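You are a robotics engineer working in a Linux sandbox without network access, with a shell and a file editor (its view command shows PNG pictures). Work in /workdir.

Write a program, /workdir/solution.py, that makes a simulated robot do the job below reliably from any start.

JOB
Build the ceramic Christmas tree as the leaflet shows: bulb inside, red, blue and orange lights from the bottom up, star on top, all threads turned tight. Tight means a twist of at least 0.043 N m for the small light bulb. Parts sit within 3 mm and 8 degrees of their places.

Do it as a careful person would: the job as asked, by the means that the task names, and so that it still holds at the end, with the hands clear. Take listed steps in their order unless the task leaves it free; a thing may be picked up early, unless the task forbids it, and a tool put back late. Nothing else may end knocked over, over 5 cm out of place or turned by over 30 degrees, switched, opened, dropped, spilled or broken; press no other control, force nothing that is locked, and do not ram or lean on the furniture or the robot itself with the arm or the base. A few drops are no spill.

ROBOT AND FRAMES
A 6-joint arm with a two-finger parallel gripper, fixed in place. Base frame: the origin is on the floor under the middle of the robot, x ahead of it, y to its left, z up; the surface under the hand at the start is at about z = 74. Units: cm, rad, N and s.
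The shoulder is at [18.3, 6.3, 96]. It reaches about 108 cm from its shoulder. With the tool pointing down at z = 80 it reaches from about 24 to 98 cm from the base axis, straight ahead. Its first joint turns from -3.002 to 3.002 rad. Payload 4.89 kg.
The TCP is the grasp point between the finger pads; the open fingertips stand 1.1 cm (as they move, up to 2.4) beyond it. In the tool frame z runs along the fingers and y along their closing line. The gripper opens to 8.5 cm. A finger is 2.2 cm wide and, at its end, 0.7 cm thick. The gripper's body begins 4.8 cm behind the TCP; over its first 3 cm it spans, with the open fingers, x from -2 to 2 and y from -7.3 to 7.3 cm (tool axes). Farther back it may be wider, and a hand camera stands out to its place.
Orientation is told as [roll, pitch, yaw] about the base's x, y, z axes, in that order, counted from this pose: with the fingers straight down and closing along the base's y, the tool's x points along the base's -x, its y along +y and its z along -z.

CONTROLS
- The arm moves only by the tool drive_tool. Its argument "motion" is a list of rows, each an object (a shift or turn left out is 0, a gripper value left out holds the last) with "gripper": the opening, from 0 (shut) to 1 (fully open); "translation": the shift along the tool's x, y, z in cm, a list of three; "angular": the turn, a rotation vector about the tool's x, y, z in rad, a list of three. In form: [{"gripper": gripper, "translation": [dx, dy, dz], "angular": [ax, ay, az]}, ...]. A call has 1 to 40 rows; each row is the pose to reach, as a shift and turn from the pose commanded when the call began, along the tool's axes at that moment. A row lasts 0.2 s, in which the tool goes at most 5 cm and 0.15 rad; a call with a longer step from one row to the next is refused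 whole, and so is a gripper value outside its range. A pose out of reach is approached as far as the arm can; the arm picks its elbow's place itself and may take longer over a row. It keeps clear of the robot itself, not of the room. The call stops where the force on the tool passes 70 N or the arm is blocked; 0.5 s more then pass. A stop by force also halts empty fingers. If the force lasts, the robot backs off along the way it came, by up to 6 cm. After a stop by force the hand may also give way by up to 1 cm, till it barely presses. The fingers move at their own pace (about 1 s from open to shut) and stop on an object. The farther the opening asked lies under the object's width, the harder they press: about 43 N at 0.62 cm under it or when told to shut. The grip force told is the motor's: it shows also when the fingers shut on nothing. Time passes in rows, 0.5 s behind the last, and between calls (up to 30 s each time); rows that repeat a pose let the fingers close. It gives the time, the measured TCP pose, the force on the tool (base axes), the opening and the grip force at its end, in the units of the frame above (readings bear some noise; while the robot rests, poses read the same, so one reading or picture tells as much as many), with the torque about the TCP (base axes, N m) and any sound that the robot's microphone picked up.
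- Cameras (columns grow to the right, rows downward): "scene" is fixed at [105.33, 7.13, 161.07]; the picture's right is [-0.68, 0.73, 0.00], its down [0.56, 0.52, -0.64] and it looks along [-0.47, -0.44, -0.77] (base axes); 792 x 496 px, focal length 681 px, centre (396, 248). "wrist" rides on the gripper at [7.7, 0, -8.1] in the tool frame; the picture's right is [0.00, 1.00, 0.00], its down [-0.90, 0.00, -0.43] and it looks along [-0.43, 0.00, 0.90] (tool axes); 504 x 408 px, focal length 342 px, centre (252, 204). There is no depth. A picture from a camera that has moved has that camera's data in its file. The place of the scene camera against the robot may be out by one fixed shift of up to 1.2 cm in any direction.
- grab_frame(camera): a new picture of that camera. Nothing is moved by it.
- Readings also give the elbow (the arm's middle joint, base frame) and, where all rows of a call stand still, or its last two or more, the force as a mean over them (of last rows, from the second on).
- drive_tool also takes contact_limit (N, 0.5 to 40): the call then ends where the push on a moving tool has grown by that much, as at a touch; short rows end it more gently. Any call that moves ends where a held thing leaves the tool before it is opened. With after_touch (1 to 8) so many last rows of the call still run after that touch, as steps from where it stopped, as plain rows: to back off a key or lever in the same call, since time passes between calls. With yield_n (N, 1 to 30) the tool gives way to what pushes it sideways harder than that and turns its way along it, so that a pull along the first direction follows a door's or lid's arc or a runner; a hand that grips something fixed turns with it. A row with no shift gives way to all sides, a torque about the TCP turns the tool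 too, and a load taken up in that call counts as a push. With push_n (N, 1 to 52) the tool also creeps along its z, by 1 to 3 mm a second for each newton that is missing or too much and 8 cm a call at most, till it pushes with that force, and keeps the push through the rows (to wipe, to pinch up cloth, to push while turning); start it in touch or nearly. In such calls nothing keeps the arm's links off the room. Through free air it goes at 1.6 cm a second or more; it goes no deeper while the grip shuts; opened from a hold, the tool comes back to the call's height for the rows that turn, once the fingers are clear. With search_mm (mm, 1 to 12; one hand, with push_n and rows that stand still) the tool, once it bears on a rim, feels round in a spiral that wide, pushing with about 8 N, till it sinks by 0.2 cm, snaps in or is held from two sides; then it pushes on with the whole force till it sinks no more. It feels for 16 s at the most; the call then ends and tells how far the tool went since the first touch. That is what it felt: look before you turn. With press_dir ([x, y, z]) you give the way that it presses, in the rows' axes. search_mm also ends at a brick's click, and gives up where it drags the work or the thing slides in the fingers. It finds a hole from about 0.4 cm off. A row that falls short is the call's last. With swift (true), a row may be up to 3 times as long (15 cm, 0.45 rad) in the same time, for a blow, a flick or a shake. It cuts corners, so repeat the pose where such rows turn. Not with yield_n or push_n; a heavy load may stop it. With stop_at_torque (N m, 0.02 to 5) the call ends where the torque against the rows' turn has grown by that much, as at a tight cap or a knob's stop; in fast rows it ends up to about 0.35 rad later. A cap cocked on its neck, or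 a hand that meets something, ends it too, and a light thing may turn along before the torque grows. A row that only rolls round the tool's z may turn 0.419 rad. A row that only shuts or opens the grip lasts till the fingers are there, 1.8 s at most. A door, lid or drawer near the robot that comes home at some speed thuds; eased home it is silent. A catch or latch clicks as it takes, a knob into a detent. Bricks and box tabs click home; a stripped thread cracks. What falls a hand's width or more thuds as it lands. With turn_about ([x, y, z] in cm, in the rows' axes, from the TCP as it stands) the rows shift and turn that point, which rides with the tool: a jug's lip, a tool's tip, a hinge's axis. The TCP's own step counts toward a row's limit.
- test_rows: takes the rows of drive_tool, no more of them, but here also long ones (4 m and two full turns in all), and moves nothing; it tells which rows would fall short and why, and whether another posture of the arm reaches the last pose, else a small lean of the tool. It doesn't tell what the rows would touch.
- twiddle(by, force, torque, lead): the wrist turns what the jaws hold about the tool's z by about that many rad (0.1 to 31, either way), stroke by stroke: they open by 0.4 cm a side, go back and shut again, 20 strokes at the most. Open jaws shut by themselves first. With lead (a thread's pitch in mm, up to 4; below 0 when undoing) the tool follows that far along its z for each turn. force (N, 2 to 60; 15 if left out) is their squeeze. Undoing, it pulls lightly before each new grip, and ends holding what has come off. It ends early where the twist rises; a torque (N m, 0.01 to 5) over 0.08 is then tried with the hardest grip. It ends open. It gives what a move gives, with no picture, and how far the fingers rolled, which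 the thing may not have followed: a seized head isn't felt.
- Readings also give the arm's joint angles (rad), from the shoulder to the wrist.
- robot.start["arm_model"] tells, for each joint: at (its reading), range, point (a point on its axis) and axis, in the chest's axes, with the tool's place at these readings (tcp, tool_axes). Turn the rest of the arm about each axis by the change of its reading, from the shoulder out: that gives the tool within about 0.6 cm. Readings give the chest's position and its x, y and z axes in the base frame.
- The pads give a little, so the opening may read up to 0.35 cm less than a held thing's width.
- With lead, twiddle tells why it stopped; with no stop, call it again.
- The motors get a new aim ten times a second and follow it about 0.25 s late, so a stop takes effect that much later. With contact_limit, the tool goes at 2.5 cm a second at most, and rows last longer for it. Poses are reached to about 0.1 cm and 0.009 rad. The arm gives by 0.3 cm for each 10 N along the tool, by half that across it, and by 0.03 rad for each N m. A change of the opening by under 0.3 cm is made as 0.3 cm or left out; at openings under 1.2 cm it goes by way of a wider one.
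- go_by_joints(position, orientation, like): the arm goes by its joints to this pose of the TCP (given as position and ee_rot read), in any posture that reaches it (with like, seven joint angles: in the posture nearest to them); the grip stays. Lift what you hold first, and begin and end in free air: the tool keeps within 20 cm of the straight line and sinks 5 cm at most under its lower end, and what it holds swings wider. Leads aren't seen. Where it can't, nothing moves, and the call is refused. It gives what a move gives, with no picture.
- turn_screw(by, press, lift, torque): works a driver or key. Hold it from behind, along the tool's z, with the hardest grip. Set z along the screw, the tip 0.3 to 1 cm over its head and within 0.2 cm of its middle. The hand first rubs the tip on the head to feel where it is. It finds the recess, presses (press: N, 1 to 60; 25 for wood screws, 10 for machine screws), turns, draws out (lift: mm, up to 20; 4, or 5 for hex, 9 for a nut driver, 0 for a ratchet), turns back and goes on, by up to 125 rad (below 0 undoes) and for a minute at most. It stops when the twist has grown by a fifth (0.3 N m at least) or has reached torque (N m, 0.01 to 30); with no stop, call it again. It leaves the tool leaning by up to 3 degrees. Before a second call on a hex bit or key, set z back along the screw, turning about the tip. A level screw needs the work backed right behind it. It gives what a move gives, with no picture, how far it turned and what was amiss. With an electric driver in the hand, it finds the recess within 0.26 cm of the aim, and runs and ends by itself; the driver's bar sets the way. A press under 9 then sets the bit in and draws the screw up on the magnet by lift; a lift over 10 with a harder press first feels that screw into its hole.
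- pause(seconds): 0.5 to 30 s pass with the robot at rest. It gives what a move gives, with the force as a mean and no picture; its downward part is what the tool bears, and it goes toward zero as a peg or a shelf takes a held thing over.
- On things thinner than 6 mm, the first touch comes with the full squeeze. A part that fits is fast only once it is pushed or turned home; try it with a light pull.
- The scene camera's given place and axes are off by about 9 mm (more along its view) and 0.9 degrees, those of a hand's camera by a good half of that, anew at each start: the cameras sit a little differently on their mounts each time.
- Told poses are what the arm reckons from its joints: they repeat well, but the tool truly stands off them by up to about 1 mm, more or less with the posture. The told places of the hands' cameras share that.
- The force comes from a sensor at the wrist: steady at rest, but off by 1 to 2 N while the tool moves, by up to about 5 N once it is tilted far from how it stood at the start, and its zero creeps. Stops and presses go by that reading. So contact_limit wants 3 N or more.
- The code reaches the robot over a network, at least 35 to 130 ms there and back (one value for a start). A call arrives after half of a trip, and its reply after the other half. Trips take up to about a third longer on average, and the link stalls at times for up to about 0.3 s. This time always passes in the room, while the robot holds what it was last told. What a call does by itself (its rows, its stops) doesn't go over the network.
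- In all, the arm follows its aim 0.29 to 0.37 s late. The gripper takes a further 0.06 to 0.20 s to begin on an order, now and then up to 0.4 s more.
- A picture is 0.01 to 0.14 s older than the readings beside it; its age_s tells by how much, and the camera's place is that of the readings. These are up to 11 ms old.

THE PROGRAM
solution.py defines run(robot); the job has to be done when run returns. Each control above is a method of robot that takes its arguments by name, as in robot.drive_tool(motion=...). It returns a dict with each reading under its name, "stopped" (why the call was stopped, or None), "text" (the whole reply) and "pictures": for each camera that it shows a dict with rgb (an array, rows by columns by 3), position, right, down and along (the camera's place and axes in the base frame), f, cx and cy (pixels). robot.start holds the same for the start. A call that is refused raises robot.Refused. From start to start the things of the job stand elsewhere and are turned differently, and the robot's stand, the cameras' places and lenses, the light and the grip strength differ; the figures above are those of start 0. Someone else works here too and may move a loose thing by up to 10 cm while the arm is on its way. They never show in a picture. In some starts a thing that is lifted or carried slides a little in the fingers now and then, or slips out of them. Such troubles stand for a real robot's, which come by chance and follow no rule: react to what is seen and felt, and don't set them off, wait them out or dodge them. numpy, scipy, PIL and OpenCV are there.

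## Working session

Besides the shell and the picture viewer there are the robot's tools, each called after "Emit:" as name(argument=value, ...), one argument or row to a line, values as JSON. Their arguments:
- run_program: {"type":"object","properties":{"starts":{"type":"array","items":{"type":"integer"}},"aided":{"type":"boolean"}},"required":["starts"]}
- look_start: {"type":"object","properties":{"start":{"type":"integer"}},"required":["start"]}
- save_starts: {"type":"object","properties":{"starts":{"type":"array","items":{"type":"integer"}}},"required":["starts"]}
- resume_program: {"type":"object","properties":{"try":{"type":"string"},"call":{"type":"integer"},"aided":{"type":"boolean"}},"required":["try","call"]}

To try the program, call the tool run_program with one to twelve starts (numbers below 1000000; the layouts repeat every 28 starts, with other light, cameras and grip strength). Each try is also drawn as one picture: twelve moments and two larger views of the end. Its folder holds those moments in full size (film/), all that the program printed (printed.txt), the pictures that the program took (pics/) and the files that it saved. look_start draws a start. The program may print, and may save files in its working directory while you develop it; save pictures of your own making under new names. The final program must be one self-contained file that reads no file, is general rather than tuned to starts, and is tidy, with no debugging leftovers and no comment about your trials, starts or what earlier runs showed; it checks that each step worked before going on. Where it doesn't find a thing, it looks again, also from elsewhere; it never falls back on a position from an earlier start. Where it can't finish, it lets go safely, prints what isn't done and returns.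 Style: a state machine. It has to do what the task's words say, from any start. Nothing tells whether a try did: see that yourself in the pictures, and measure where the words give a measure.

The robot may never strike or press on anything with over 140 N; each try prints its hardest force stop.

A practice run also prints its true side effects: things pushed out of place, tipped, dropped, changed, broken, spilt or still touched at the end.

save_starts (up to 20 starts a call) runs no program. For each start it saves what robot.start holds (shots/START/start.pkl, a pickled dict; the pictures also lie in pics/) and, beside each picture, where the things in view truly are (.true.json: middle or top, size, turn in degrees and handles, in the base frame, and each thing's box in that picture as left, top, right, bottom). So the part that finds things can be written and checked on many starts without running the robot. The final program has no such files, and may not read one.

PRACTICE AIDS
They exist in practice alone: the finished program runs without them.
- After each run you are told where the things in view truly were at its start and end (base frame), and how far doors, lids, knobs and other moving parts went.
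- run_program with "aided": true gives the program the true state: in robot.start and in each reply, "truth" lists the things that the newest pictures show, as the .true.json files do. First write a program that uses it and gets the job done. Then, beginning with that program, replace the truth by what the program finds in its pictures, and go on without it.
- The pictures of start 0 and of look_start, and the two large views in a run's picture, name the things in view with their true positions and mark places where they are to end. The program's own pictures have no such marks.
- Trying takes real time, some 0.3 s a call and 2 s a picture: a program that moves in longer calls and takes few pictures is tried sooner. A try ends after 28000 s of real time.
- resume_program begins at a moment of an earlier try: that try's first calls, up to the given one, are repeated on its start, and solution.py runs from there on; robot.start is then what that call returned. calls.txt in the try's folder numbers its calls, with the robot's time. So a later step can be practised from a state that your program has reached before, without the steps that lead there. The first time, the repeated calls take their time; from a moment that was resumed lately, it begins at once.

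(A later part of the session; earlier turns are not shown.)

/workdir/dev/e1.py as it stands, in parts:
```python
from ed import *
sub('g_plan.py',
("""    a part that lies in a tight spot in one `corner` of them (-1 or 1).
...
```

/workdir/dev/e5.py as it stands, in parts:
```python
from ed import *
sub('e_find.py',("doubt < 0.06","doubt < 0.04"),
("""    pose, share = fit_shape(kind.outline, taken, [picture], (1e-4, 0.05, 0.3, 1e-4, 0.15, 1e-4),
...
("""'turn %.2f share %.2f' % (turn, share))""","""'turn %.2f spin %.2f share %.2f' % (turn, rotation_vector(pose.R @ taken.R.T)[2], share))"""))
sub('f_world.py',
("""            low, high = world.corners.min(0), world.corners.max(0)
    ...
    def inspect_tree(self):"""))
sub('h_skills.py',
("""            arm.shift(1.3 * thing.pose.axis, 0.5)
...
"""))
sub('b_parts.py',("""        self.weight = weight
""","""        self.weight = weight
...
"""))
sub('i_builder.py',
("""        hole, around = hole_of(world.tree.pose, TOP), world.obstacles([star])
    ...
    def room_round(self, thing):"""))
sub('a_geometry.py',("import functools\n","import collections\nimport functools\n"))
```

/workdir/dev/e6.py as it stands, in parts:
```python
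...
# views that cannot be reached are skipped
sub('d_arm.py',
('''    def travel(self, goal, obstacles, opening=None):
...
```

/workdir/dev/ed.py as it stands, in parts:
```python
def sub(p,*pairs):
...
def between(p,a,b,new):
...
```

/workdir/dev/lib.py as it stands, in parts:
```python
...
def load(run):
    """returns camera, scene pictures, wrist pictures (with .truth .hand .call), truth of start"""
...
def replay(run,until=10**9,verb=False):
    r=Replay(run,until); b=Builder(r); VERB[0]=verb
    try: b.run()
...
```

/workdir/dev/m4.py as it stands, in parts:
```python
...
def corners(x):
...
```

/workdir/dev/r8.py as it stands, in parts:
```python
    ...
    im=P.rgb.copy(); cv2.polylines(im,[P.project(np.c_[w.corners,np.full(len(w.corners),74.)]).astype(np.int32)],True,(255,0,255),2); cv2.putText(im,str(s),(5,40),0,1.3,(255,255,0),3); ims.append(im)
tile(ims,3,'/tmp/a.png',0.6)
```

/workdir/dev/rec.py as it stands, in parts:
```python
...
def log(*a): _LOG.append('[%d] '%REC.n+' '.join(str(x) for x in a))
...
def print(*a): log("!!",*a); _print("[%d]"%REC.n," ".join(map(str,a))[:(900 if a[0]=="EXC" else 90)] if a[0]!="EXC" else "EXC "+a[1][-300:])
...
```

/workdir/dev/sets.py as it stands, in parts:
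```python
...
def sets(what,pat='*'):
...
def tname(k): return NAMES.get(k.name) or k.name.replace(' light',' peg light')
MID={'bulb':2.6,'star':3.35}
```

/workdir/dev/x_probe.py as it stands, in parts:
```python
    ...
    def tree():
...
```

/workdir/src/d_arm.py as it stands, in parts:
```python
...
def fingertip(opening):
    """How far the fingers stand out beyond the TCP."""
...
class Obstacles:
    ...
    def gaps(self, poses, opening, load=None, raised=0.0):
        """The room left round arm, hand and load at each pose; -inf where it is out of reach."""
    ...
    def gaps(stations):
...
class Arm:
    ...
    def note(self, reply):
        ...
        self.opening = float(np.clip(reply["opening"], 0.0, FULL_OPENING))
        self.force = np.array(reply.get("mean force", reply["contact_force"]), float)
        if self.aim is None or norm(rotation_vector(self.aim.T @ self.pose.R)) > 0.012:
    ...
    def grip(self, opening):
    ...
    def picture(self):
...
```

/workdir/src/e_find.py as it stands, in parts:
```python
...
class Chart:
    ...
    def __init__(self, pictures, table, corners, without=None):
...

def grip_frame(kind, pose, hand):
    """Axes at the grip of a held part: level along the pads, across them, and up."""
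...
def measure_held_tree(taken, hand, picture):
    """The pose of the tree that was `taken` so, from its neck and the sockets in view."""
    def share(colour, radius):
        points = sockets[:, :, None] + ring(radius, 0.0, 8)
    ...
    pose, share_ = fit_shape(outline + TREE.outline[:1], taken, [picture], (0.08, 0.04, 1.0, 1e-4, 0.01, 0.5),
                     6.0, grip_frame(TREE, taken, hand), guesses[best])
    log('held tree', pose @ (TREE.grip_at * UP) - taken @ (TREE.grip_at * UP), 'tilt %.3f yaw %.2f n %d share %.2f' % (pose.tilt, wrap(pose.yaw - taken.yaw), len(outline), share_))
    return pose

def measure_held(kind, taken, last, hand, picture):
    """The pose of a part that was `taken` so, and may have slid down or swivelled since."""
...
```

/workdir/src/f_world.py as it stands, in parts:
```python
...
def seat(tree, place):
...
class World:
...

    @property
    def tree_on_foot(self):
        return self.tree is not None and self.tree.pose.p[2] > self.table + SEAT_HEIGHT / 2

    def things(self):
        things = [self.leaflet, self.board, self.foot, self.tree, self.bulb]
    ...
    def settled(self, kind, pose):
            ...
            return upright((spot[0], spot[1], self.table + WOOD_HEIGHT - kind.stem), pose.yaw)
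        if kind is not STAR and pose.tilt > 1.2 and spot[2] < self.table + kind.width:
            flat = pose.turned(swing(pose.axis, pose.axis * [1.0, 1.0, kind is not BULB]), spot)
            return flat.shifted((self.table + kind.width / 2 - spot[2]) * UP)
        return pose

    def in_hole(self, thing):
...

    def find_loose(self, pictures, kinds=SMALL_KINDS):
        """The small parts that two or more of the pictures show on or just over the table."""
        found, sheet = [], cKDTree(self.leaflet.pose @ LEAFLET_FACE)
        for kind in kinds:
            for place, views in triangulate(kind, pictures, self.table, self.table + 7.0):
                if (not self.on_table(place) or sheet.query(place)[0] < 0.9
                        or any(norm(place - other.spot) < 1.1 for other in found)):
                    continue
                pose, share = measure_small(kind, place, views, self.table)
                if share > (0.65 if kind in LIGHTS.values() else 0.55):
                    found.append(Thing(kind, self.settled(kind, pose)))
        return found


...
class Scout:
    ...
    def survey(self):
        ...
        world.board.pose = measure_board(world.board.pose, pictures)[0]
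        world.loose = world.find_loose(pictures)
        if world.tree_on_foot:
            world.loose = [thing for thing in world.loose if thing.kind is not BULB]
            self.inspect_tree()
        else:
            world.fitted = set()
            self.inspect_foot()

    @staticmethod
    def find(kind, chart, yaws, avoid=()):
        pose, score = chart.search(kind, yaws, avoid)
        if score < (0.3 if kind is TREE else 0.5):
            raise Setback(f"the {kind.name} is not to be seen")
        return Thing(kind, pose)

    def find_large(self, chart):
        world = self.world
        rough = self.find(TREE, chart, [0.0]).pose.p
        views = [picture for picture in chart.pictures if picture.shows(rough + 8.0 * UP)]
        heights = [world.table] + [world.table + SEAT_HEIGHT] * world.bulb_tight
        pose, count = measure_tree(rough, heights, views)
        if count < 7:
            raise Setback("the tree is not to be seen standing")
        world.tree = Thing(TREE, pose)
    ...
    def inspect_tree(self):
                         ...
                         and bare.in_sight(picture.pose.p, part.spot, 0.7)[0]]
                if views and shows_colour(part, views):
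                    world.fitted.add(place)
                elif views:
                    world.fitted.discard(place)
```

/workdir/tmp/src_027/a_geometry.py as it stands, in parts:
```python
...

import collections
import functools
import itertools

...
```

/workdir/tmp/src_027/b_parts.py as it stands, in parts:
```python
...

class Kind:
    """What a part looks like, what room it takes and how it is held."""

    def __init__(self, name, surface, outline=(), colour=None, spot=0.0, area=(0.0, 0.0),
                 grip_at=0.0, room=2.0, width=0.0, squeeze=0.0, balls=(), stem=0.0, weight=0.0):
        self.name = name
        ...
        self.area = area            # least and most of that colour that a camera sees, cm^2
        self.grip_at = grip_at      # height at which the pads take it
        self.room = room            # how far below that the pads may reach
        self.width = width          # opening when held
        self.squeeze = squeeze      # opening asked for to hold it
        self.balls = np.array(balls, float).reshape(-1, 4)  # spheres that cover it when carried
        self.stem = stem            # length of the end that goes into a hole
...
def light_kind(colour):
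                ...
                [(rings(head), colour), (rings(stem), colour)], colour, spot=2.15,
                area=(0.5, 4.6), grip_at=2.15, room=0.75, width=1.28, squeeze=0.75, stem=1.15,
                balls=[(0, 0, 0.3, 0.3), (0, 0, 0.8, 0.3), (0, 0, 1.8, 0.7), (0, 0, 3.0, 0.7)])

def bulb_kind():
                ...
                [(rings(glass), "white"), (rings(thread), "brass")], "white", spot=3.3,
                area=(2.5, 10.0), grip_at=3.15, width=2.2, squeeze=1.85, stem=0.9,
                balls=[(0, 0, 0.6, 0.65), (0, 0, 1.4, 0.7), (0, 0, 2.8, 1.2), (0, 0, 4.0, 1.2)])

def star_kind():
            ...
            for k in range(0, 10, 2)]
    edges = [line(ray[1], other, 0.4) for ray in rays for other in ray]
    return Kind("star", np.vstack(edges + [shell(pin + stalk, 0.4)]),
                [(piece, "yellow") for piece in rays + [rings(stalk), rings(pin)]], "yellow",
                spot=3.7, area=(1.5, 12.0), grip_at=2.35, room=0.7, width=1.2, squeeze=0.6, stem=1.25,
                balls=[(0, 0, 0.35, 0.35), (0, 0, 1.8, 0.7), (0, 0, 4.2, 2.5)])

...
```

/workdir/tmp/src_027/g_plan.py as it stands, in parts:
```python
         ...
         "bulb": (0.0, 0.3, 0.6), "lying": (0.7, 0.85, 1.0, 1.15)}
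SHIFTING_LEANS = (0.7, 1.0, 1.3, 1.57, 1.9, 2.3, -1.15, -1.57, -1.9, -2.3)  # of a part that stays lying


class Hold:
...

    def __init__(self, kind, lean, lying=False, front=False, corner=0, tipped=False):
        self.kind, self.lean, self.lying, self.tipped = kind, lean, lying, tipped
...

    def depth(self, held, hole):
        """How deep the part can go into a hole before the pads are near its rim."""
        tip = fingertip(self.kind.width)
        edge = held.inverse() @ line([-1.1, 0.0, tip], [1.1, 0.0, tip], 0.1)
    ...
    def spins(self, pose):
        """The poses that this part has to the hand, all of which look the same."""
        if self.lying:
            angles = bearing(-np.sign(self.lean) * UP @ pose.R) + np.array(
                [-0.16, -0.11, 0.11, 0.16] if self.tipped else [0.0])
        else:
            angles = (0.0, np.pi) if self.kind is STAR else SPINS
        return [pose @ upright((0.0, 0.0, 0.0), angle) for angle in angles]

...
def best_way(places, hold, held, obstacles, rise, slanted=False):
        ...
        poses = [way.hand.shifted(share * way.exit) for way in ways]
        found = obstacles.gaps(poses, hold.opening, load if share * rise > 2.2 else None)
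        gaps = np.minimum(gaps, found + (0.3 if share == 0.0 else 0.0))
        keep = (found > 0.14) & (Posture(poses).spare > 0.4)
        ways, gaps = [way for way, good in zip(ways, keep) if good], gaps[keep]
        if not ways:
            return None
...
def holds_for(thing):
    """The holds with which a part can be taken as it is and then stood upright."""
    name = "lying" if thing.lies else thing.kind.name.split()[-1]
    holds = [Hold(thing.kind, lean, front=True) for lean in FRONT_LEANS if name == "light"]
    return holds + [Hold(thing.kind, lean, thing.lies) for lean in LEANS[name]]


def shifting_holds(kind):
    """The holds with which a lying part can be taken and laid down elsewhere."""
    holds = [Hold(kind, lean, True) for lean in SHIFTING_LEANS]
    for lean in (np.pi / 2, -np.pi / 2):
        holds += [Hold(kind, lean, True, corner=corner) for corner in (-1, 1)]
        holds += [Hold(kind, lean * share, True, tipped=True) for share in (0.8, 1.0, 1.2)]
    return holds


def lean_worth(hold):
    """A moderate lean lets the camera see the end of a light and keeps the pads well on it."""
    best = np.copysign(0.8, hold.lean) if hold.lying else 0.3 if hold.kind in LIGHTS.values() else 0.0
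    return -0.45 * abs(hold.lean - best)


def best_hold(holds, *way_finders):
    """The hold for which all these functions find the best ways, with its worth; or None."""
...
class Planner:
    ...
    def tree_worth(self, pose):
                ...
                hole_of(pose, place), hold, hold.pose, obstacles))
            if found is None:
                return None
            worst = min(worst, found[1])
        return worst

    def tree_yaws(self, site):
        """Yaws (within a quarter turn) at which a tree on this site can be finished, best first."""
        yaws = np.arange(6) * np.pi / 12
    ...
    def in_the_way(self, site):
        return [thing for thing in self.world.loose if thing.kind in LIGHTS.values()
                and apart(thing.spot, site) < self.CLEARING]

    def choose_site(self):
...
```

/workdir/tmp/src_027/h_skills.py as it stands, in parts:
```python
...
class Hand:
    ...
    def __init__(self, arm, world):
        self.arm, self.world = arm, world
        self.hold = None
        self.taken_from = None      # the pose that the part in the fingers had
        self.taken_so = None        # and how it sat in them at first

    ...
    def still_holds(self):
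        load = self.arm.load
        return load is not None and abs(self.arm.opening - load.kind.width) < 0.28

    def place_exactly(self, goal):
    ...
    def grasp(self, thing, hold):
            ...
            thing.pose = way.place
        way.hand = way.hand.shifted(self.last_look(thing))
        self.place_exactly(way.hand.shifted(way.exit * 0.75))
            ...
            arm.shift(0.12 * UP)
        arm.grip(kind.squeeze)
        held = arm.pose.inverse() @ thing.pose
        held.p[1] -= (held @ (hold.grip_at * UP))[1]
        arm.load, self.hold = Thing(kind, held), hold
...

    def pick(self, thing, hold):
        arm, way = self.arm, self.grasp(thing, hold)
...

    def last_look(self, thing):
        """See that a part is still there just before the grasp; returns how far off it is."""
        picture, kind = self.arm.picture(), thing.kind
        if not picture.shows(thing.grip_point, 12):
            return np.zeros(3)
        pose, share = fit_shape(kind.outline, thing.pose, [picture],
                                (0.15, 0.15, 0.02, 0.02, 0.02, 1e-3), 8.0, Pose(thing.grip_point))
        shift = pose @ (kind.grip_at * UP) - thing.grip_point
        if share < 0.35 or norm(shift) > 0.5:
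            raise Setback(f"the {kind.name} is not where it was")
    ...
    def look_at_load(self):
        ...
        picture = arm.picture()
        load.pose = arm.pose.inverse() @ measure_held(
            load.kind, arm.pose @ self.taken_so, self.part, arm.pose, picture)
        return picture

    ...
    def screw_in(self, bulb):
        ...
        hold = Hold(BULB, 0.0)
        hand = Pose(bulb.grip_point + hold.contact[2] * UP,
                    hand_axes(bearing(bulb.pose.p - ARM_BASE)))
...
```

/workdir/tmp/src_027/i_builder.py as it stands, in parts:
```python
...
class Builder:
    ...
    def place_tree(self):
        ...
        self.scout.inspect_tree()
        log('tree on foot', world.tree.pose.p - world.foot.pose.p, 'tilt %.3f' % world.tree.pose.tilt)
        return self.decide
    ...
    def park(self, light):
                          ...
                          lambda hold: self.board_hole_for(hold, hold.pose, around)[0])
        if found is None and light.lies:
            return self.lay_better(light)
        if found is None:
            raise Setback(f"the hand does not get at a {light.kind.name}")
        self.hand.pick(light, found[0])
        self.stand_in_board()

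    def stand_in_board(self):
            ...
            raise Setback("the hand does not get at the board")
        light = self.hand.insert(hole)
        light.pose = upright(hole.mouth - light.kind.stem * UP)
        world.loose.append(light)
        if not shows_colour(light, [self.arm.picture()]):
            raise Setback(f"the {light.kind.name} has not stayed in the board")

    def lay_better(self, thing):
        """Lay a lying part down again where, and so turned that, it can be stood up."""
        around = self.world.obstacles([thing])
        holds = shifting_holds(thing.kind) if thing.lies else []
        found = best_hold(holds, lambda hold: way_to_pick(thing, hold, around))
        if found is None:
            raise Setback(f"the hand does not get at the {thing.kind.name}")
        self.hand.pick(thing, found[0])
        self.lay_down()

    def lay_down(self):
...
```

```bash
cd /workdir/dev; python - <<'EOF'
from ed import *
sub('b_parts.py',
('''class Kind:
    """What a part looks like, what room it takes and how it is held."""
''','''# Where the pads take a part: they close along the y axis of `frame`, till they are `width` apart.
Grip = collections.namedtuple("Grip", "frame width")


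def end_to_end(length, yaw=0.0):
    return Grip(upright(length / 2 * UP, yaw) @ Pose(R=rotation([np.pi / 2, 0.0, 0.0])), length)


class Kind:
    """What a part looks like, what room it takes and how it is held."""
'''),
('''                 grip_at=0.0, room=2.0, width=0.0, squeeze=0.0, balls=(), stem=0.0, weight=0.0):''',
 '''                 grip_at=0.0, width=0.0, lying_grips=(), room=2.0, squeeze=9.0, balls=(),
                 stem=0.0, weight=0.0):'''),
('''        self.grip_at = grip_at      # height at which the pads take it
        self.room = room            # how far below that the pads may reach
        self.width = width          # opening when held
        self.squeeze = squeeze      # opening asked for to hold it
''','''        self.grip = Grip(Pose(grip_at * UP), width)     # for when it stands
        self.lying_grips = lying_grips      # with the first of them it can be stood up
        self.room = room            # how far below its grip the pads may reach
        self.squeeze = squeeze      # how far under its width the fingers are asked to close
'''),
('''    @property
    def grip_point(self):
        return self.pose @ (self.kind.grip_at * UP)

''',''),
('''                area=(0.5, 4.6), grip_at=2.15, room=0.75, width=1.28, squeeze=0.75, stem=1.15,
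''','''                area=(0.5, 4.6), grip_at=2.15, width=1.28, room=0.75, squeeze=0.53, stem=1.15,
                lying_grips=[Grip(Pose(2.3 * UP), 1.28), end_to_end(3.8)],
'''),
('''                area=(2.5, 10.0), grip_at=3.15, width=2.2, squeeze=1.85, stem=0.9,
''','''                area=(2.5, 10.0), grip_at=3.15, width=2.2, squeeze=0.35, stem=0.9,
                lying_grips=[Grip(Pose(3.3 * UP), 2.2), end_to_end(5.2)],
'''),
('''    edges = [line(ray[1], other, 0.4) for ray in rays for other in ray]
''','''    edges = [line(ray[1], other, 0.4) for ray in rays for other in ray]
    by_tips = [Grip(Pose(middle, rotation([0.0, turn * np.pi, 0.0])) @ upright(0.77 * UP, np.pi / 2),
                    4.76) for turn in (0.0, -0.8, 0.8)]
'''),
('''                spot=3.7, area=(1.5, 12.0), grip_at=2.35, room=0.7, width=1.2, squeeze=0.6, stem=1.25,
''','''                spot=3.7, area=(1.5, 12.0), grip_at=2.35, width=1.2, room=0.7, squeeze=0.6,
                lying_grips=by_tips + [end_to_end(6.7, np.pi / 2)], stem=1.25,
'''))
between('g_plan.py','    def __init__(self, kind, lean, lying=False','    def depth(self, held, hole):','''    def __init__(self, kind, lean, lying_grip=None, front=False, corner=0, tipped=False):
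        self.kind, self.lean, self.tipped = kind, lean, tipped
        self.grip, self.lying = lying_grip or kind.grip, lying_grip is not None
        self.opening = self.grip.width + (2.0 if kind is TREE else 0.6 if corner or tipped else 1.0)
        slant, room = lean, kind.room
        if self.lying:
            slant = lean - np.copysign(np.pi / 2, lean)
            room = (kind.grip.width / 2 - 0.16) * (0.5 if tipped else 1.0)
        inset = min(1.0, room / (1.1 * abs(np.sin(slant)) + np.cos(slant)))
        across = 1.1 * (1 - inset) * np.sign(slant)
        if front:
            across, inset = 0.5 * lean - 0.5, 0.55
        if corner:
            across, inset = 0.75 * corner, min(room, 0.55)
        self.contact = np.array([across, 0.0, fingertip(self.grip.width) - inset])
        self.pose = Pose(self.contact) @ (self.grip.frame @ Pose(R=hand_axes(0.0, lean))).inverse()

''')
sub('g_plan.py',
("tip = fingertip(self.kind.width)","tip = fingertip(self.grip.width)"),
('''        if self.lying:
            angles = bearing(-np.sign(self.lean) * UP @ pose.R) + np.array(
                [-0.16, -0.11, 0.11, 0.16] if self.tipped else [0.0])
        else:
            angles = (0.0, np.pi) if self.kind is STAR else SPINS
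''','''        if self.kind is STAR:
            angles = (0.0, np.pi)
        elif self.lying:
            angles = bearing(-np.sign(self.lean) * UP @ pose.R) + np.array(
                [-0.16, -0.11, 0.11, 0.16] if self.tipped else [0.0])
        else:
            angles = SPINS
'''),
('''    name = "lying" if thing.lies else thing.kind.name.split()[-1]
    holds = [Hold(thing.kind, lean, front=True) for lean in FRONT_LEANS if name == "light"]
    return holds + [Hold(thing.kind, lean, thing.lies) for lean in LEANS[name]]
''','''    kind, name = thing.kind, thing.kind.name.split()[-1]
    if thing.lies:
        return [Hold(kind, lean, kind.lying_grips[0]) for lean in LEANS["lying"]]
    holds = [Hold(kind, lean, front=True) for lean in FRONT_LEANS if name == "light"]
    return holds + [Hold(kind, lean) for lean in LEANS[name]]
'''),
('''    holds = [Hold(kind, lean, True) for lean in SHIFTING_LEANS]
    for lean in (np.pi / 2, -np.pi / 2):
        holds += [Hold(kind, lean, True, corner=corner) for corner in (-1, 1)]
        holds += [Hold(kind, lean * share, True, tipped=True) for share in (0.8, 1.0, 1.2)]
    return holds
''','''    holds = [Hold(kind, lean, grip) for grip in kind.lying_grips for lean in SHIFTING_LEANS]
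    for lean in (np.pi / 2, -np.pi / 2):
        holds += [Hold(kind, lean, grip, corner=corner) for grip in kind.lying_grips
                  for corner in (-1, 1)]
        holds += [Hold(kind, lean * share, kind.lying_grips[0], tipped=True)
                  for share in (0.8, 1.0, 1.2) if kind is not STAR]
    return holds
'''),
('''    best = np.copysign(0.8, hold.lean) if hold.lying else 0.3 if hold.kind in LIGHTS.values() else 0.0
    return -0.45 * abs(hold.lean - best)
''','''    if not hold.lying:
        return -0.45 * abs(hold.lean - 0.3 * (hold.kind in LIGHTS.values()))
    if hold.grip is hold.kind.lying_grips[0]:
        return -0.45 * abs(abs(hold.lean) - 0.8)
    return -0.45 * abs(abs(hold.lean) - np.pi / 2) - 0.6
'''))
sub('h_skills.py',
('''        load = self.arm.load
        return load is not None and abs(self.arm.opening - load.kind.width) < 0.28
''','''        return self.arm.load is not None and abs(self.arm.opening - self.hold.grip.width) < 0.28
'''),
("self.last_look(thing))","self.last_look(thing, hold))"),
("        arm.grip(kind.squeeze)\n","        arm.grip(max(hold.grip.width - kind.squeeze, 0.0))\n"),
("held.p[1] -= (held @ (hold.grip_at * UP))[1]","held.p[1] -= (held @ hold.grip.frame).p[1]"),
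('''    def last_look(self, thing):''','''    def last_look(self, thing, hold):'''),
('''        picture, kind = self.arm.picture(), thing.kind
        if not picture.shows(thing.grip_point, 12):''','''        picture, kind, point = self.arm.picture(), thing.kind, (thing.pose @ hold.grip.frame).p
        if not picture.shows(point, 12):'''),
('''8.0, Pose(thing.grip_point))
        shift = pose @ (kind.grip_at * UP) - thing.grip_point
''','''8.0, Pose(point))
        shift = (pose @ hold.grip.frame).p - point
'''),
('''        load.pose = arm.pose.inverse() @ measure_held(
            load.kind, arm.pose @ self.taken_so, self.part, arm.pose, picture)
''','''        taken = arm.pose @ self.taken_so
        frame = grip_frame((taken @ self.hold.grip.frame).p, arm.pose)
        load.pose = arm.pose.inverse() @ (measure_held_tree(taken, frame, picture) if load.kind is TREE
                                          else measure_held(load.kind, taken, self.part, frame, picture))
'''),
("hand = Pose(bulb.grip_point + hold.contact[2] * UP,","hand = Pose((bulb.pose @ hold.grip.frame).p + hold.contact[2] * UP,"))
sub('f_world.py',
('''        if kind is not STAR and pose.tilt > 1.2 and spot[2] < self.table + kind.width:
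            flat = pose.turned(swing(pose.axis, pose.axis * [1.0, 1.0, kind is not BULB]), spot)
            return flat.shifted((self.table + kind.width / 2 - spot[2]) * UP)
        return pose
''','''        for height in self.table + kind.grip.width / 2 + np.array([0.0, WOOD_HEIGHT]):
            if kind is not STAR and pose.tilt > 1.2 and -1.0 < spot[2] - height < kind.grip.width / 2:
                flat = pose.turned(swing(pose.axis, pose.axis * [1.0, 1.0, kind is not BULB]), spot)
                return flat.shifted((height - spot[2]) * UP)
        return pose
'''))
between('e_find.py','def grip_frame(','    def share(colour, radius):','''def grip_frame(point, hand):
    """Axes at the grip of a held part: level along the pads, across them, and up."""
    along = unit(np.cross(hand.R[:, 1], UP))
    return Pose(point, np.c_[along, np.cross(UP, along), UP])


def measure_held_tree(taken, frame, picture):
    """The pose of the tree that was `taken` so, from its neck and the sockets in view."""
''')
sub('e_find.py',("6.0, grip_frame(TREE, taken, hand), guesses[best])","6.0, frame, guesses[best])"),
("pose @ (TREE.grip_at * UP) - taken @ (TREE.grip_at * UP)","pose @ TREE.grip.frame.p - frame.p"))
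EOF
grep -n "grip_at\|\.width\|grip_point\|squeeze" ../src/*.py | grep -v b_parts | cut -c1-150; cat > ev3.py <<'EOF'
from sets import *
from multiprocessing import Pool
K={k.name:k for k in SMALL_KINDS}
def one(a):
    run,d=a
    if d['kind']=='tree': return None
    kind=K[d['kind']]; P=unpack(d['pic']); taken=Pose(*d['known']); last=Pose(*d['last']); hand=Pose(*d['hand'])
    g=kind.lying_grips[0] if d['lying'] else kind.grip
    fr=grip_frame((taken@g.frame).p,hand); mid=MID.get(kind.name,1.9)*UP
    t=min([t for t in d['truth'] if t['name']==tname(kind)],key=lambda t:norm(t['centre']-taken@mid),default=None)
    if t is None: return None
    spin=0.25 if kind is STAR else 1e-4; res=[]
    for sl in ((1e-4,0.05,0.3,1e-4,1e-4,spin),(1e-4,0.05,0.3,1e-4,0.15,spin),(1e-4,0.05,0.3,0.1,0.15,spin)):
        p,s=fit_shape(kind.outline,taken,[P],sl,10.0,fr,last)
        res.append((s,np.degrees(p.tilt),(p@mid-t['centre'])@fr.R,rotation_vector(p.R@taken.R.T)@fr.R))
    return run,d['n'],kind.name,d['lying'],t['tilt'],np.degrees(taken.tilt),res
if __name__=='__main__':
    R=[r for r in Pool(2).imap(one,sets('held','027*')) if r]; pickle.dump(R,open('/tmp/held.pkl','wb'))
    for run,n,k,ly,tt,t0,res in R:
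        if tt>=3 or res[2][0]-res[0][0]>0.1 or norm(res[2][3][:2])>0.085:
            print(run[9:],n,k[:6],int(ly),'true',tt,'|',' | '.join('%.2f %2.0f %s'%(s,tl,e.round(1)) for s,tl,e,_ in res),res[2][3][:2])
    print(len(R))
EOF
python ev3.py
```

```text
../src/e_find.py:228:    log('held', kind.name, (pose @ (kind.grip_at * UP) - frame.p) @ frame.R, 'turn %.2f spin %.2f share %.2f' % (turn, rotation_v
../src/f_world.py:104:        for height in self.table + kind.grip.width / 2 + np.array([0.0, WOOD_HEIGHT]):
../src/f_world.py:105:            if kind is not STAR and pose.tilt > 1.2 and -1.0 < spot[2] - height < kind.grip.width / 2:
../src/g_plan.py:25:        self.opening = self.grip.width + (2.0 if kind is TREE else 0.6 if corner or tipped else 1.0)
../src/g_plan.py:29:            room = (kind.grip.width / 2 - 0.16) * (0.5 if tipped else 1.0)
../src/g_plan.py:36:        self.contact = np.array([across, 0.0, fingertip(self.grip.width) - inset])
../src/g_plan.py:41:        tip = fingertip(self.grip.width)
../src/h_skills.py:26:        return self.arm.load is not None and abs(self.arm.opening - self.hold.grip.width) < 0.28
../src/h_skills.py:52:        arm.grip(max(hold.grip.width - kind.squeeze, 0.0))
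27 129 bulb 1 true 0 | 0.42  0 [ 0.  -0.1 -0. ] | 0.56 12 [-0.1 -0.1 -0.1] | 0.55 12 [-0.1 -0.  -0.1] [-0.04  0.2 ]
27 185 bulb 1 true 0 | 0.42  0 [-0.  0. -0.] | 0.53 12 [-0.2  0.  -0.1] | 0.55 12 [-0.2  0.  -0.1] [-0.02  0.21]
27 311 red li 0 true 2 | 0.44  0 [-0.1  0.1  0.1] | 0.56  4 [-0.1  0.1 -0. ] | 0.66  2 [-0.1  0.1  0. ] [-0.03 -0.02]
27 524 blue l 1 true 7 | 0.30  0 [ 0.   0.1 -0.1] | 0.32  5 [-0.   0.1 -0. ] | 0.77  8 [-0.  -0.1 -0. ] [-0.11  0.08]
28 107 bulb 1 true 0 | 0.45  0 [-0.  -0.1  0. ] | 0.57  7 [-0.1 -0.1  0.1] | 0.60  7 [-0.1 -0.1  0.1] [-0.01  0.13]
28 372 blue l 1 true 1 | 0.71  0 [ 0.1 -0.   0. ] | 0.72  4 [ 0.1 -0.   0. ] | 0.70  5 [ 0.1 -0.   0. ] [-0.01  0.1 ]
29 214 bulb 1 true 1 | 0.44  0 [-0.   0.1 -0.1] | 0.53  6 [-0.1  0.1 -0.1] | 0.53  6 [-0.1  0.1 -0.1] [-0.    0.11]
29 312 red li 0 true 1 | 0.57  0 [-0.   0.  -0.1] | 0.57  0 [-0.   0.  -0.1] | 0.76  2 [-0.  -0.  -0.1] [-0.03 -0.02]
29 526 orange 0 true 2 | 0.59  0 [ 0.  -0.1 -0.1] | 0.59  0 [ 0.  -0.1 -0.1] | 0.73  2 [ 0.  -0.1 -0. ] [-0.02  0.02]
30 128 bulb 1 true 0 | 0.57  0 [ 0.  0. -0.] | 0.60  6 [-0.  0.  0.] | 0.62  6 [-0.  0.  0.] [-0.01  0.1 ]
30 425 orange 0 true 2 | 0.71  0 [-0.   0.  -0.1] | 0.70  0 [-0.   0.  -0.1] | 0.90  2 [-0.   0.  -0.1] [-0.03 -0.  ]
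31 122 bulb 1 true 0 | 0.50  0 [-0.  0.  0.] | 0.54  6 [-0.1  0.   0. ] | 0.53  6 [-0.1 -0.   0. ] [0.  0.1]
32 251 red li 0 true 3 | 0.42  0 [ 0.1  0.  -0. ] | 0.45  2 [ 0.1  0.  -0. ] | 0.65  3 [0.1 0.  0. ] [ 0.04 -0.02]
32 291 red li 0 true 2 | 0.47  0 [0.1 0.1 0. ] | 0.49  0 [0.1 0.1 0. ] | 0.61  2 [0.1 0.1 0. ] [0.03 0.  ]
33 132 bulb 1 true 0 | 0.52  0 [ 0.  0. -0.] | 0.57  8 [-0.1  0.1  0.1] | 0.58  8 [-0.1  0.1  0.1] [0.   0.14]
33 420 blue l 0 true 1 | 0.58  0 [-0.1 -0.   0.1] | 0.57  1 [-0.1 -0.   0.1] | 0.72  2 [-0.1  0.   0.1] [-0.03 -0.  ]
33 461 blue l 0 true 2 | 0.43  0 [-0.1  0.   0.2] | 0.50  1 [-0.1  0.   0.2] | 0.64  2 [-0.1  0.   0.2] [-0.03 -0.02]
33 528 orange 0 true 1 | 0.63  0 [-0.   0.1  0. ] | 0.64  1 [-0.   0.1  0. ] | 0.74  1 [-0.   0.1  0. ] [-0.02  0.  ]
34 97 bulb 1 true 1 | 0.45  0 [-0. -0.  0.] | 0.56  6 [-0.1 -0.   0.1] | 0.58  6 [-0.1 -0.   0.1] [-0.01  0.11]
35 103 bulb 1 true 0 | 0.54  0 [-0.1 -0.   0. ] | 0.63  7 [-0.1 -0.   0.1] | 0.61  7 [-0.1 -0.   0.1] [0.01 0.13]
35 205 red li 0 true 1 | 0.42  0 [ 0. -0.  0.] | 0.52  1 [0. 0. 0.] | 0.60  2 [0. 0. 0.] [-0.03 -0.02]
35 311 blue l 0 true 1 | 0.60  0 [ 0.  -0.1 -0. ] | 0.57  0 [ 0.  -0.1 -0. ] | 0.72  1 [ 0.  -0.1 -0. ] [-0.02  0.  ]
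36 136 bulb 1 true 0 | 0.47  0 [ 0.1 -0.   0. ] | 0.62  8 [-0.   0.   0.1] | 0.63  8 [-0.   0.   0.1] [-0.01  0.14]
36 269 red li 1 true 3 | 0.79  0 [ 0. -0. -0.] | 0.87 10 [-0.1 -0.   0. ] | 0.87  7 [-0. -0. -0.] [-0.01  0.11]
36 579 orange 0 true 1 | 0.67  0 [-0.   0.   0.1] | 0.70  0 [-0.  -0.   0.1] | 0.79  2 [-0.   0.   0.1] [ 0.03 -0.  ]
36 608 star 0 true 0 | 0.59  0 [ 0.  -0.1 -0.1] | 0.64  1 [ 0.  -0.   0.1] | 0.72  1 [ 0.  -0.1  0.1] [-0.02  0.01]
37 237 red li 0 true 2 | 0.55  0 [ 0.1  0.  -0. ] | 0.56  0 [ 0.1  0.  -0. ] | 0.80  2 [ 0.1 -0.  -0. ] [-0.03 -0.02]
37 277 blue l 0 true 2 | 0.42  0 [ 0.1  0.2 -0.1] | 0.42  0 [ 0.1  0.2 -0.1] | 0.64  2 [ 0.1  0.2 -0.1] [-0.03 -0.02]
37 297 blue l 0 true 1 | 0.48  0 [0.  0.  0.1] | 0.51  1 [0.  0.  0.1] | 0.63  2 [ 0.  -0.   0.1] [-0.02 -0.02]
38 145 bulb 1 true 1 | 0.47  0 [0.  0.1 0.1] | 0.55  6 [-0.   0.1  0. ] | 0.55  6 [-0.   0.1  0. ] [-0.01  0.09]
209
```

```bash
cd /workdir/dev; python - <<'EOF'
from ed import *
s=open('../src/e_find.py').read(); i=s.index('def measure_held(kind')
s=s[:i]+'''def measure_held(kind, taken, last, frame, picture):
    """The pose of a part that was `taken` so, and may have slid down or turned since.

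    A swivel between the pads hardly shows, so it is believed only if it fits much better.
    """
    spin = 0.25 if kind is STAR else 1e-4
    (slid, plain), (swivelled, better) = (
        fit_shape(kind.outline, taken, [picture], (1e-4, 0.05, 0.3, 0.08, swivel, spin), 10.0, frame,
                  last) for swivel in (1e-4, 0.15))
    pose = swivelled if better > plain + 0.18 else slid
    log('held', kind.name, (pose @ (taken.inverse() @ frame.p) - frame.p) @ frame.R, 'turn', rotation_vector(pose.R @ taken.R.T) @ frame.R, 'share %.2f %.2f' % (plain, better))
    return pose


'''
open('../src/e_find.py','w').write(s)
sub('f_world.py',
('''    def find_loose(self, pictures, kinds=SMALL_KINDS):
        """The small parts that two or more of the pictures show on or just over the table."""
        found, sheet = [], cKDTree(self.leaflet.pose @ LEAFLET_FACE)
        for kind in kinds:
            for place, views in triangulate(kind, pictures, self.table, self.table + 7.0):
                if (not self.on_table(place) or sheet.query(place)[0] < 0.9
                        or any(norm(place - other.spot) < 1.1 for other in found)):
                    continue
                pose, share = measure_small(kind, place, views, self.table)
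                if share > (0.65 if kind in LIGHTS.values() else 0.55):
                    found.append(Thing(kind, self.settled(kind, pose)))
        return found
''','''    def may_be_loose(self, kind, place):
        """Whether a small part that is not built in can be at this place."""
        if not self.on_table(place) or norm(self.leaflet.pose @ LEAFLET_FACE - place).min() < 0.9:
            return False
        if kind is BULB:
            return not self.bulb_tight and place[2] < self.table + 7.0
        if self.tree is not None and apart(place, self.tree.pose.p) < TREE_RADIUS + 2.0:
            return all(norm(seat(self.tree.pose, index).spot - place) > (1.5 if index == TOP else 0.7)
                       for index in range(TOP + 1))
        return place[2] < self.table + 8.0

    def find_loose(self, pictures):
        """The small parts that two or more of the pictures show anywhere but in their places."""
        found = []
        for kind in SMALL_KINDS:
            for place, views in triangulate(kind, pictures, self.table, self.table + TALLEST):
                if (self.may_be_loose(kind, place)
                        and all(norm(place - other.spot) > 1.1 for other in found)):
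                    pose, share = measure_small(kind, place, views, self.table)
                    if share > (0.65 if kind in LIGHTS.values() and len(views) < 4 else 0.5):
                        found.append(Thing(kind, self.settled(kind, pose)))
        return found

    def missing(self):
        """The kinds of small parts of which fewer are known than the tree needs."""
        needed = collections.Counter([BULB] + [seat(Pose(), place).kind for place in range(TOP + 1)])
        return list(needed - collections.Counter(thing.kind for thing in self.things()))
'''),
('''        world.loose = world.find_loose(pictures)
        if world.tree_on_foot:
            world.loose = [thing for thing in world.loose if thing.kind is not BULB]
            self.inspect_tree()
        else:
            world.fitted = set()
            self.inspect_foot()
''','''        world.loose = world.find_loose(pictures)
        if world.tree_on_foot:
            self.inspect_tree()
        else:
            world.fitted = set()
            self.inspect_foot()
        self.search(pictures)

    def search(self, pictures):
        """Look from other places, and under the branches, for as long as a part is missing."""
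        world = self.world
        for _ in range(2):
            if not world.missing():
                return
            log('missing', [kind.name for kind in world.missing()])
            pictures += self.sweep()[1]
            for side in range(6):
                spot = world.tree.pose.p + (TREE_RADIUS + 0.5) * level(side * np.pi / 3)
                with contextlib.suppress(Setback):
                    pictures += self.circle(np.r_[spot[:2], world.table + 1.0], 22.0, 2)
            world.loose = [thing for thing in world.find_loose(pictures)
                           if thing.kind is not BULB or world.bulb is None]
'''))
sub('a_geometry.py',("import collections\n","import collections\nimport contextlib\n"))
EOF
sed -i 's/w.foot=d\[.foot.\] and Thing(FOOT,Pose(\*d\[.foot.\])); return w/w.foot=d["foot"] and Thing(FOOT,Pose(*d["foot"])); w.bulb_tight=w.tree_on_foot; return w/' sets.py; time python ev1.py '027*'
```

```text
light 0 316 err [0.09 0.16 0.22] share [0.76 0.86 0.99]
light 1 263 err [0.12 0.25 0.29] share [0.65 0.83 0.98]
bulb 0 21 err [0.13 0.16 0.16] share [0.79 0.81 0.86]
bulb 1 15 err [0.13 0.24 0.25] share [0.8  0.8  0.87]
star 0 22 err [0.11 0.17 0.18] share [0.66 0.67 0.78]
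star 1 24 err [0.15 0.32 0.38] share [0.73 0.77 0.82]
real	1m2.204s
user	2m0.948s
sys	0m0.943s
```

```bash
cd /workdir/dev; python - <<'EOF'
from ed import *
sub('f_world.py',
('''            for side in range(6):
                spot = world.tree.pose.p + (TREE_RADIUS + 0.5) * level(side * np.pi / 3)
                with contextlib.suppress(Setback):
                    pictures += self.circle(np.r_[spot[:2], world.table + 1.0], 22.0, 2)
''','''            for spot in world.foot.pose @ ring(FOOT_RADIUS + 1.2, 1.0, 6):
                with contextlib.suppress(Setback):
                    pictures += self.circle(spot, 22.0, 2)
'''),
('''                if views and shows_colour(part, views):
                    world.fitted.add(place)
                elif views:
                    world.fitted.discard(place)
''','''                stray = any(norm(thing.spot - part.spot) < 1.6 for thing in world.loose)
                if stray or (views and not shows_colour(part, views)):
                    world.fitted.discard(place)
                elif views:
                    world.fitted.add(place)
'''))
sub('g_plan.py',
('''        return [thing for thing in self.world.loose if thing.kind in LIGHTS.values()
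                and apart(thing.spot, site) < self.CLEARING]
''','''        """The lights that are too near a site, or have fallen on the foot."""
        world = self.world
        return [thing for thing in world.loose if thing.kind in LIGHTS.values()
                and (apart(thing.spot, site) < self.CLEARING
                     or apart(thing.spot, world.foot.pose.p) < FOOT_RADIUS)]
'''))
sub('i_builder.py',
('''        if found is None:
            raise Setback("the hand does not get at the star")
        self.hand.pick(star, found[0])
        self.hand.insert(hole)
        self.confirm(TOP)
''','''        if found is None:
            self.lay_better(star)
        else:
            self.hand.pick(star, found[0])
            self.hand.insert(hole)
            self.confirm(TOP)
'''),
('''        if found is None and light.lies:
            return self.lay_better(light)
        if found is None:
            raise Setback(f"the hand does not get at a {light.kind.name}")
        self.hand.pick(light, found[0])
        self.stand_in_board()
''','''        if found is None:
            self.lay_better(light)
        else:
            self.hand.pick(light, found[0])
            self.stand_in_board()
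'''),
('''        light = self.hand.insert(hole)
        light.pose = upright(hole.mouth - light.kind.stem * UP)
        world.loose.append(light)
        if not shows_colour(light, [self.arm.picture()]):
            raise Setback(f"the {light.kind.name} has not stayed in the board")
''','''        part = self.hand.insert(hole)
        part.pose = upright(hole.mouth - part.kind.stem * UP, part.pose.yaw)
        world.loose.append(part)
        if not shows_colour(part, [self.arm.picture()]):
            raise Setback(f"the {part.kind.name} has not stayed in the board")
'''))
EOF
cat > r9.py <<'EOF'
"""feasibility of shifting holds for parts lying against things"""
from lib import *
run,until=sys.argv[1],int(sys.argv[2])
b,r=replay(run,until); w=b.world; rng=np.random.default_rng(0)
print('tree on foot',w.tree_on_foot,len(w.fitted))
walls=[t for t in [w.board,w.foot,w.leaflet]+w.blocks]
allpts=cKDTree(np.vstack([t.surface for t in w.things()]))
out=[]
for kind in (LIGHTS['red'],STAR,BULB):
    res=collections.defaultdict(list)
    for wall in walls:
        low=wall.surface; low=low[low[:,2]<w.table+1.0]; wt=cKDTree(low); n=0
        for _ in range(20000):
            c=low[rng.integers(len(low))]+rng.normal(0,2,3); c[2]=w.table+kind.grip.width/2
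            R=rotation(rng.uniform(-4,4)*UP)@rotation([np.pi/2,0,0]); t=Thing(kind,Pose(c-kind.spot*R[:,2],R))
            if wall.kind is FOOT and apart(c,wall.pose.p)<7.2: continue
            if wall.kind is LEAFLET and (wall.pose.inverse()@c)[1]>0: continue
            if any(x.kind in (BOARD,BLOCK) and depth_within(x.surface[:,:2],t.surface).max()>0 for x in walls): continue
            d=allpts.query(t.surface)[0].min()
            if d<0.18 or wt.query(t.surface)[0].min()>0.35: continue
            around=w.obstacles(); f=best_hold(shifting_holds(kind),lambda h:way_to_pick(t,h,around))
            res[wall.kind.name].append(-1 if f is None else [g is f[0].grip for g in kind.lying_grips].index(True)); out.append((t,f)); n+=1
            if n>=(14 if kind.colour=='red' else 7): break
    print(kind.name,dict(res),flush=True)
im=np.full((700,1300,3),255,np.uint8); px=lambda p:((p[...,:2]-w.corners.min(0))*10).astype(int)
for t in w.things():
    for u in px(t.surface[::3]): cv2.circle(im,tuple(u),0,(150,150,150),1)
for t,f in out:
    a,c=px(t.pose.p),px(t.pose@(t.kind.surface[:,2].max()*UP)); col=(0,0,255) if f is None else (0,170,0); cv2.line(im,tuple(a),tuple(c),col,2 if f is None else 1); cv2.circle(im,tuple(px(t.spot)),int(t.kind.area[1]),col,1)
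cv2.imwrite('/tmp/a.png',im[::-1][:,100:1100])
EOF
sed -i 's/^r=Replay/r=Replay/' r9.py; python - <<'EOF'
# worlds for offline planning tests, from the old snapshot
import os; os.environ['SRC']='/workdir/tmp/src_027'
from lib_old import *
for run,until in (('027_start35',300),):
    b,r=replay(run,until); w=b.world
    pickle.dump(dict(table=w.table,corners=w.corners,stand=w.stand,fitted=w.fitted,things=[(t.kind.name,t.pose.p,t.pose.R) for t in [w.leaflet,w.board,w.foot,w.tree,w.bulb]+w.blocks+w.loose]),open(f'/workdir/tmp/world_{run}.pkl','wb'))
EOF
cat >> lib.py <<'EOF'
def stored_world(run):
    d=pickle.load(open(f'/workdir/tmp/world_{run}.pkl','rb')); K={k.name:k for k in SMALL_KINDS+[LEAFLET,BOARD,FOOT,TREE,BLOCK]}
    w=World(); w.table,w.corners,w.stand,w.fitted=d['table'],d['corners'],d['stand'],d['fitted']; w.draw_fence(1.0)
    T=[Thing(K[n],Pose(p,R)) for n,p,R in d['things']]; w.leaflet,w.board,w.foot,w.tree,w.bulb=T[:5]; w.blocks=[t for t in T if t.kind is BLOCK]; w.loose=[t for t in T[5:] if t.kind is not BLOCK]; w.bulb_tight=True
    return w
EOF
sed -i 's/^run,until=.*$/run=sys.argv[1]/; s/^b,r=replay(run,until); w=b.world;/w=stored_world(run);/' r9.py; time python r9.py 027_start35
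```

```text
tree on foot True 6
red light {'board': [-1, -1, -1, -1, -1, 0, -1, -1, -1, -1, -1, -1, -1, 0], 'foot': [-1, -1, -1, -1, -1, -1, -1, -1, -1, -1, -1, -1, 0, -1], 'leaflet': [0, -1, -1, -1, -1, -1, 0, -1, -1, -1, -1, 0, -1, -1], 'block': [1, 1, 1, 1, 0, 0, 1, -1, 1, -1, -1, -1, 1, -1, -1, -1, -1, -1, 1, -1, -1, -1, -1, 0, -1, 0, 1, 1]}
star {'board': [-1, -1, 0, 1, 0, 3, 1], 'foot': [-1, -1, -1, -1, -1, -1, -1], 'leaflet': [-1, -1, -1, -1, -1, -1, -1], 'block': [2, 2, 1, -1, 2, 2, 1, -1, 1, 0, 3, -1, -1, 0]}
bulb {'board': [0, -1, -1, 0, 0, 1, 0], 'foot': [-1, -1, -1, -1, -1, -1, -1], 'leaflet': [0, -1, -1, -1, -1, -1, -1], 'block': [0, -1, 0, -1, -1, -1, -1, -1, 1, -1, -1, 0, -1, 1]}
real	0m16.953s
user	0m17.003s
sys	0m0.119s
```

View /tmp/a.png

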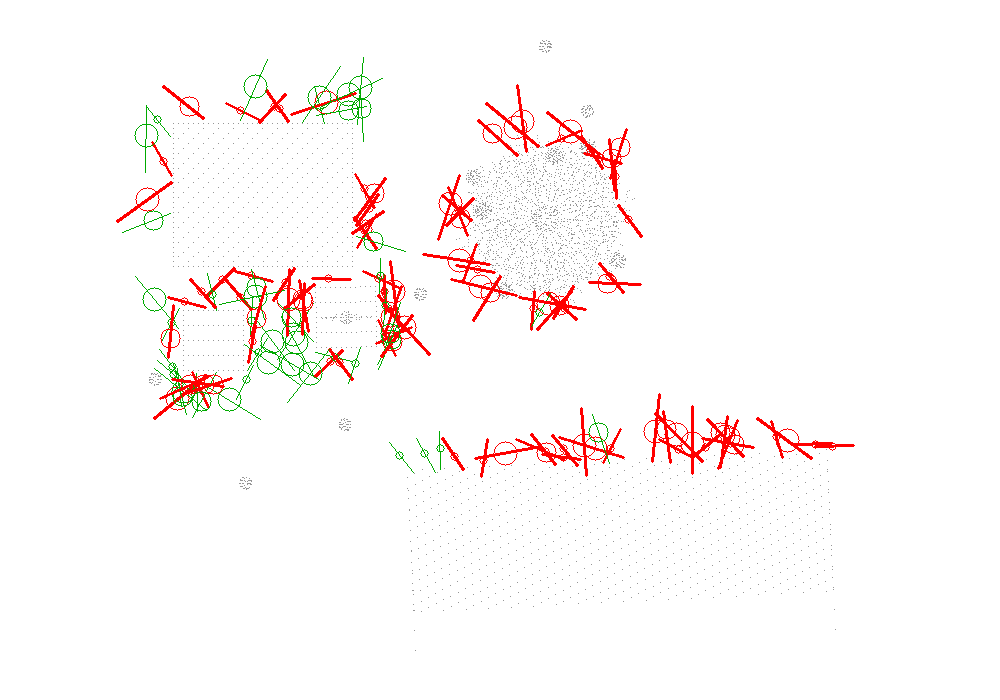

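```bash
cd /workdir/dev; python - <<'EOF'
from ed import *
between('b_parts.py','def end_to_end(','class Kind:','')
sub('b_parts.py',
("lying_grips=(), room","lying_grip=None, room"),
("        self.lying_grips = lying_grips      # with the first of them it can be stood up\n","        self.lying_grip = lying_grip\n"),
("lying_grips=[Grip(Pose(2.3 * UP), 1.28), end_to_end(3.8)],","lying_grip=Grip(Pose(2.3 * UP), 1.28),"),
("lying_grips=[Grip(Pose(3.3 * UP), 2.2), end_to_end(5.2)],","lying_grip=Grip(Pose(3.3 * UP), 2.2),"),
('''    by_tips = [Grip(Pose(middle, rotation([0.0, turn * np.pi, 0.0])) @ upright(0.77 * UP, np.pi / 2),
                    4.76) for turn in (0.0, -0.8, 0.8)]
''',''),
("lying_grips=by_tips + [end_to_end(6.7, np.pi / 2)], stem=1.25,","lying_grip=Grip(upright(4.97 * UP, np.pi / 2), 4.76), stem=1.25,"))
between('g_plan.py','def shifting_holds(','def best_hold(','''def shifting_holds(kind, grip):
    """The holds with which a lying part can be taken and laid down elsewhere."""
    holds = [Hold(kind, side * (np.pi / 2 + slant), grip) for side in (-1, 1) for slant in SLANTS]
    for lean in (np.pi / 2, -np.pi / 2):
        holds += [Hold(kind, lean, grip, corner=corner) for corner in (-1, 1)]
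        holds += [Hold(kind, lean * share, grip, tipped=True) for share in (0.8, 1.0, 1.2)
                  if kind is not STAR and grip is kind.lying_grip]
    return holds


def raking_holds(kind):
    """Holds that close slantwise on a lying part, so that the fingers can run along a wall."""
    holds = []
    for angle in np.arange(12) * np.pi / 12:
        frame = Pose(kind.spot * UP, kind.lying_grip.frame.R @ rotation([angle, 0.0, 0.0]))
        across = (frame.inverse() @ kind.surface)[:, 1]
        middle = Pose([0.0, (across.min() + across.max()) / 2, 0.0])
        holds += shifting_holds(kind, Grip(frame @ middle, np.ptp(across)))
    return holds


def lean_worth(hold):
    """A moderate lean lets the camera see the end of a light and keeps the pads well on it."""
    if hold.rakes:
        return -0.3 * abs(abs(hold.lean) - np.pi / 2) - 0.1 * hold.grip.width
    if hold.lying:
        return -0.45 * abs(abs(hold.lean) - 0.8)
    return -0.45 * abs(hold.lean - 0.3 * (hold.kind in LIGHTS.values()))


''')
sub('g_plan.py',
("SHIFTING_LEANS = (0.7, 1.0, 1.3, 1.57, 1.9, 2.3, -1.15, -1.57, -1.9, -2.3)  # of a part that stays lying\n",
 "SLANTS = (-1.05, -0.87, -0.57, -0.27, 0.0, 0.3, 0.7, 1.0)   # of the hand over a part that stays lying\n"),
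("lying_grip is not None\n","lying_grip is not None\n        self.rakes = self.lying and lying_grip is not kind.lying_grip\n"),
("Hold(kind, lean, kind.lying_grips[0])","Hold(kind, lean, kind.lying_grip)"),
('''        found = obstacles.gaps(poses, hold.opening, load if share * rise > 2.2 else None)
''','''        found = obstacles.gaps(poses, hold.opening, load if share * rise > 2.2 else None)
        if hold.rakes and share == 0.0:
            found = np.min([found] + [obstacles.gaps(poses, opening) for opening
                                      in np.arange(hold.kind.grip.width, hold.opening, 1.0)], 0)
'''))
sub('i_builder.py',
('''        around = self.world.obstacles([thing])
        holds = shifting_holds(thing.kind) if thing.lies else []
        found = best_hold(holds, lambda hold: way_to_pick(thing, hold, around))
        if found is None:
            raise Setback(f"the hand does not get at the {thing.kind.name}")
        self.hand.pick(thing, found[0])
        self.lay_down()
''','''        around, kind = self.world.obstacles([thing]), thing.kind
        for holds in (shifting_holds(kind, kind.lying_grip), raking_holds(kind)):
            found = best_hold(holds, lambda hold: way_to_pick(thing, hold, around))
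            if found is not None:
                self.hand.pick(thing, found[0])
                self.lay_down()
                return
        raise Setback(f"the hand does not get at the {kind.name}")
'''))
sub('h_skills.py',
('''        self.hold = None
''','''        self.hold = None
        self.width = 0.0            # the opening for as long as the part is held
'''),
("abs(self.arm.opening - self.hold.grip.width) < 0.28","abs(self.arm.opening - self.width) < 0.28"),
("        arm.grip(max(hold.grip.width - kind.squeeze, 0.0))\n","        self.close(hold)\n"),
('''    def pick(self, thing, hold):''','''    def close(self, hold):
        """Squeeze the part. One that is raked turns between the pads, so they follow it in steps."""
        arm, kind = self.arm, hold.kind
        self.width = hold.grip.width
        arm.grip(max(self.width - kind.squeeze, 0.0))
        if hold.rakes:
            while arm.grip_force < 10.0 and self.width > kind.grip.width:
                self.width = max(self.width - 0.4, kind.grip.width)
                arm.grip(self.width - kind.squeeze)
            self.width = max(arm.opening, kind.grip.width)

    def pick(self, thing, hold):'''))
sub('d_arm.py',('''        self.force = np.array(''','''        self.grip_force = reply["grip_force"]
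        self.force = np.array('''))
EOF
python - <<'EOF'
s=open('r9.py').read()
s=s.replace("f=best_hold(shifting_holds(kind),lambda h:way_to_pick(t,h,around))","f=best_hold(shifting_holds(kind,kind.lying_grip),lambda h:way_to_pick(t,h,around)) or best_hold(raking_holds(kind),lambda h:way_to_pick(t,h,around))").replace("[g is f[0].grip for g in kind.lying_grips].index(True)","int(f[0].rakes)").replace("if d<0.18 or wt.query(t.surface)[0].min()>0.35","if d<0.1 or wt.query(t.surface)[0].min()>0.27")
open('r9.py','w').write(s)
EOF
time python r9.py 027_start35
```

```text
tree on foot True 6
red light {'board': [-1, 0, 1, -1, 0, -1, -1, -1, -1, -1, -1, -1, 0, 0], 'foot': [-1, -1, -1, -1, -1, -1, -1, -1, -1, -1, -1, -1, -1, -1], 'leaflet': [-1, -1, -1, 1, -1, -1, -1, -1, -1, -1, -1, -1, -1, -1], 'block': [-1, -1, 0, -1, 0, -1, -1, 0, -1, -1, 1, -1, -1, -1, -1, -1, -1, -1, -1, -1, -1, -1, 0, -1, -1, -1, -1, 1]}
star {'board': [-1, -1, -1, -1, -1, -1, -1], 'foot': [-1, -1, -1, -1, -1, -1, -1], 'leaflet': [-1, -1, -1, -1, 0, -1, -1], 'block': [-1, -1, -1, -1, -1, -1, -1, -1, 0, -1, 0, -1, -1, -1]}
bulb {'board': [0, -1, 0, 0, 1, -1, 1], 'foot': [-1, 1, -1, -1, -1, -1, -1], 'leaflet': [-1, -1, -1, 0, -1, -1, -1], 'block': [1, -1, -1, -1, 1, -1, -1, 0, 0, 1, 0, -1, 1, 0]}
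real	2m38.803s
user	2m38.838s
sys	0m0.088s
```

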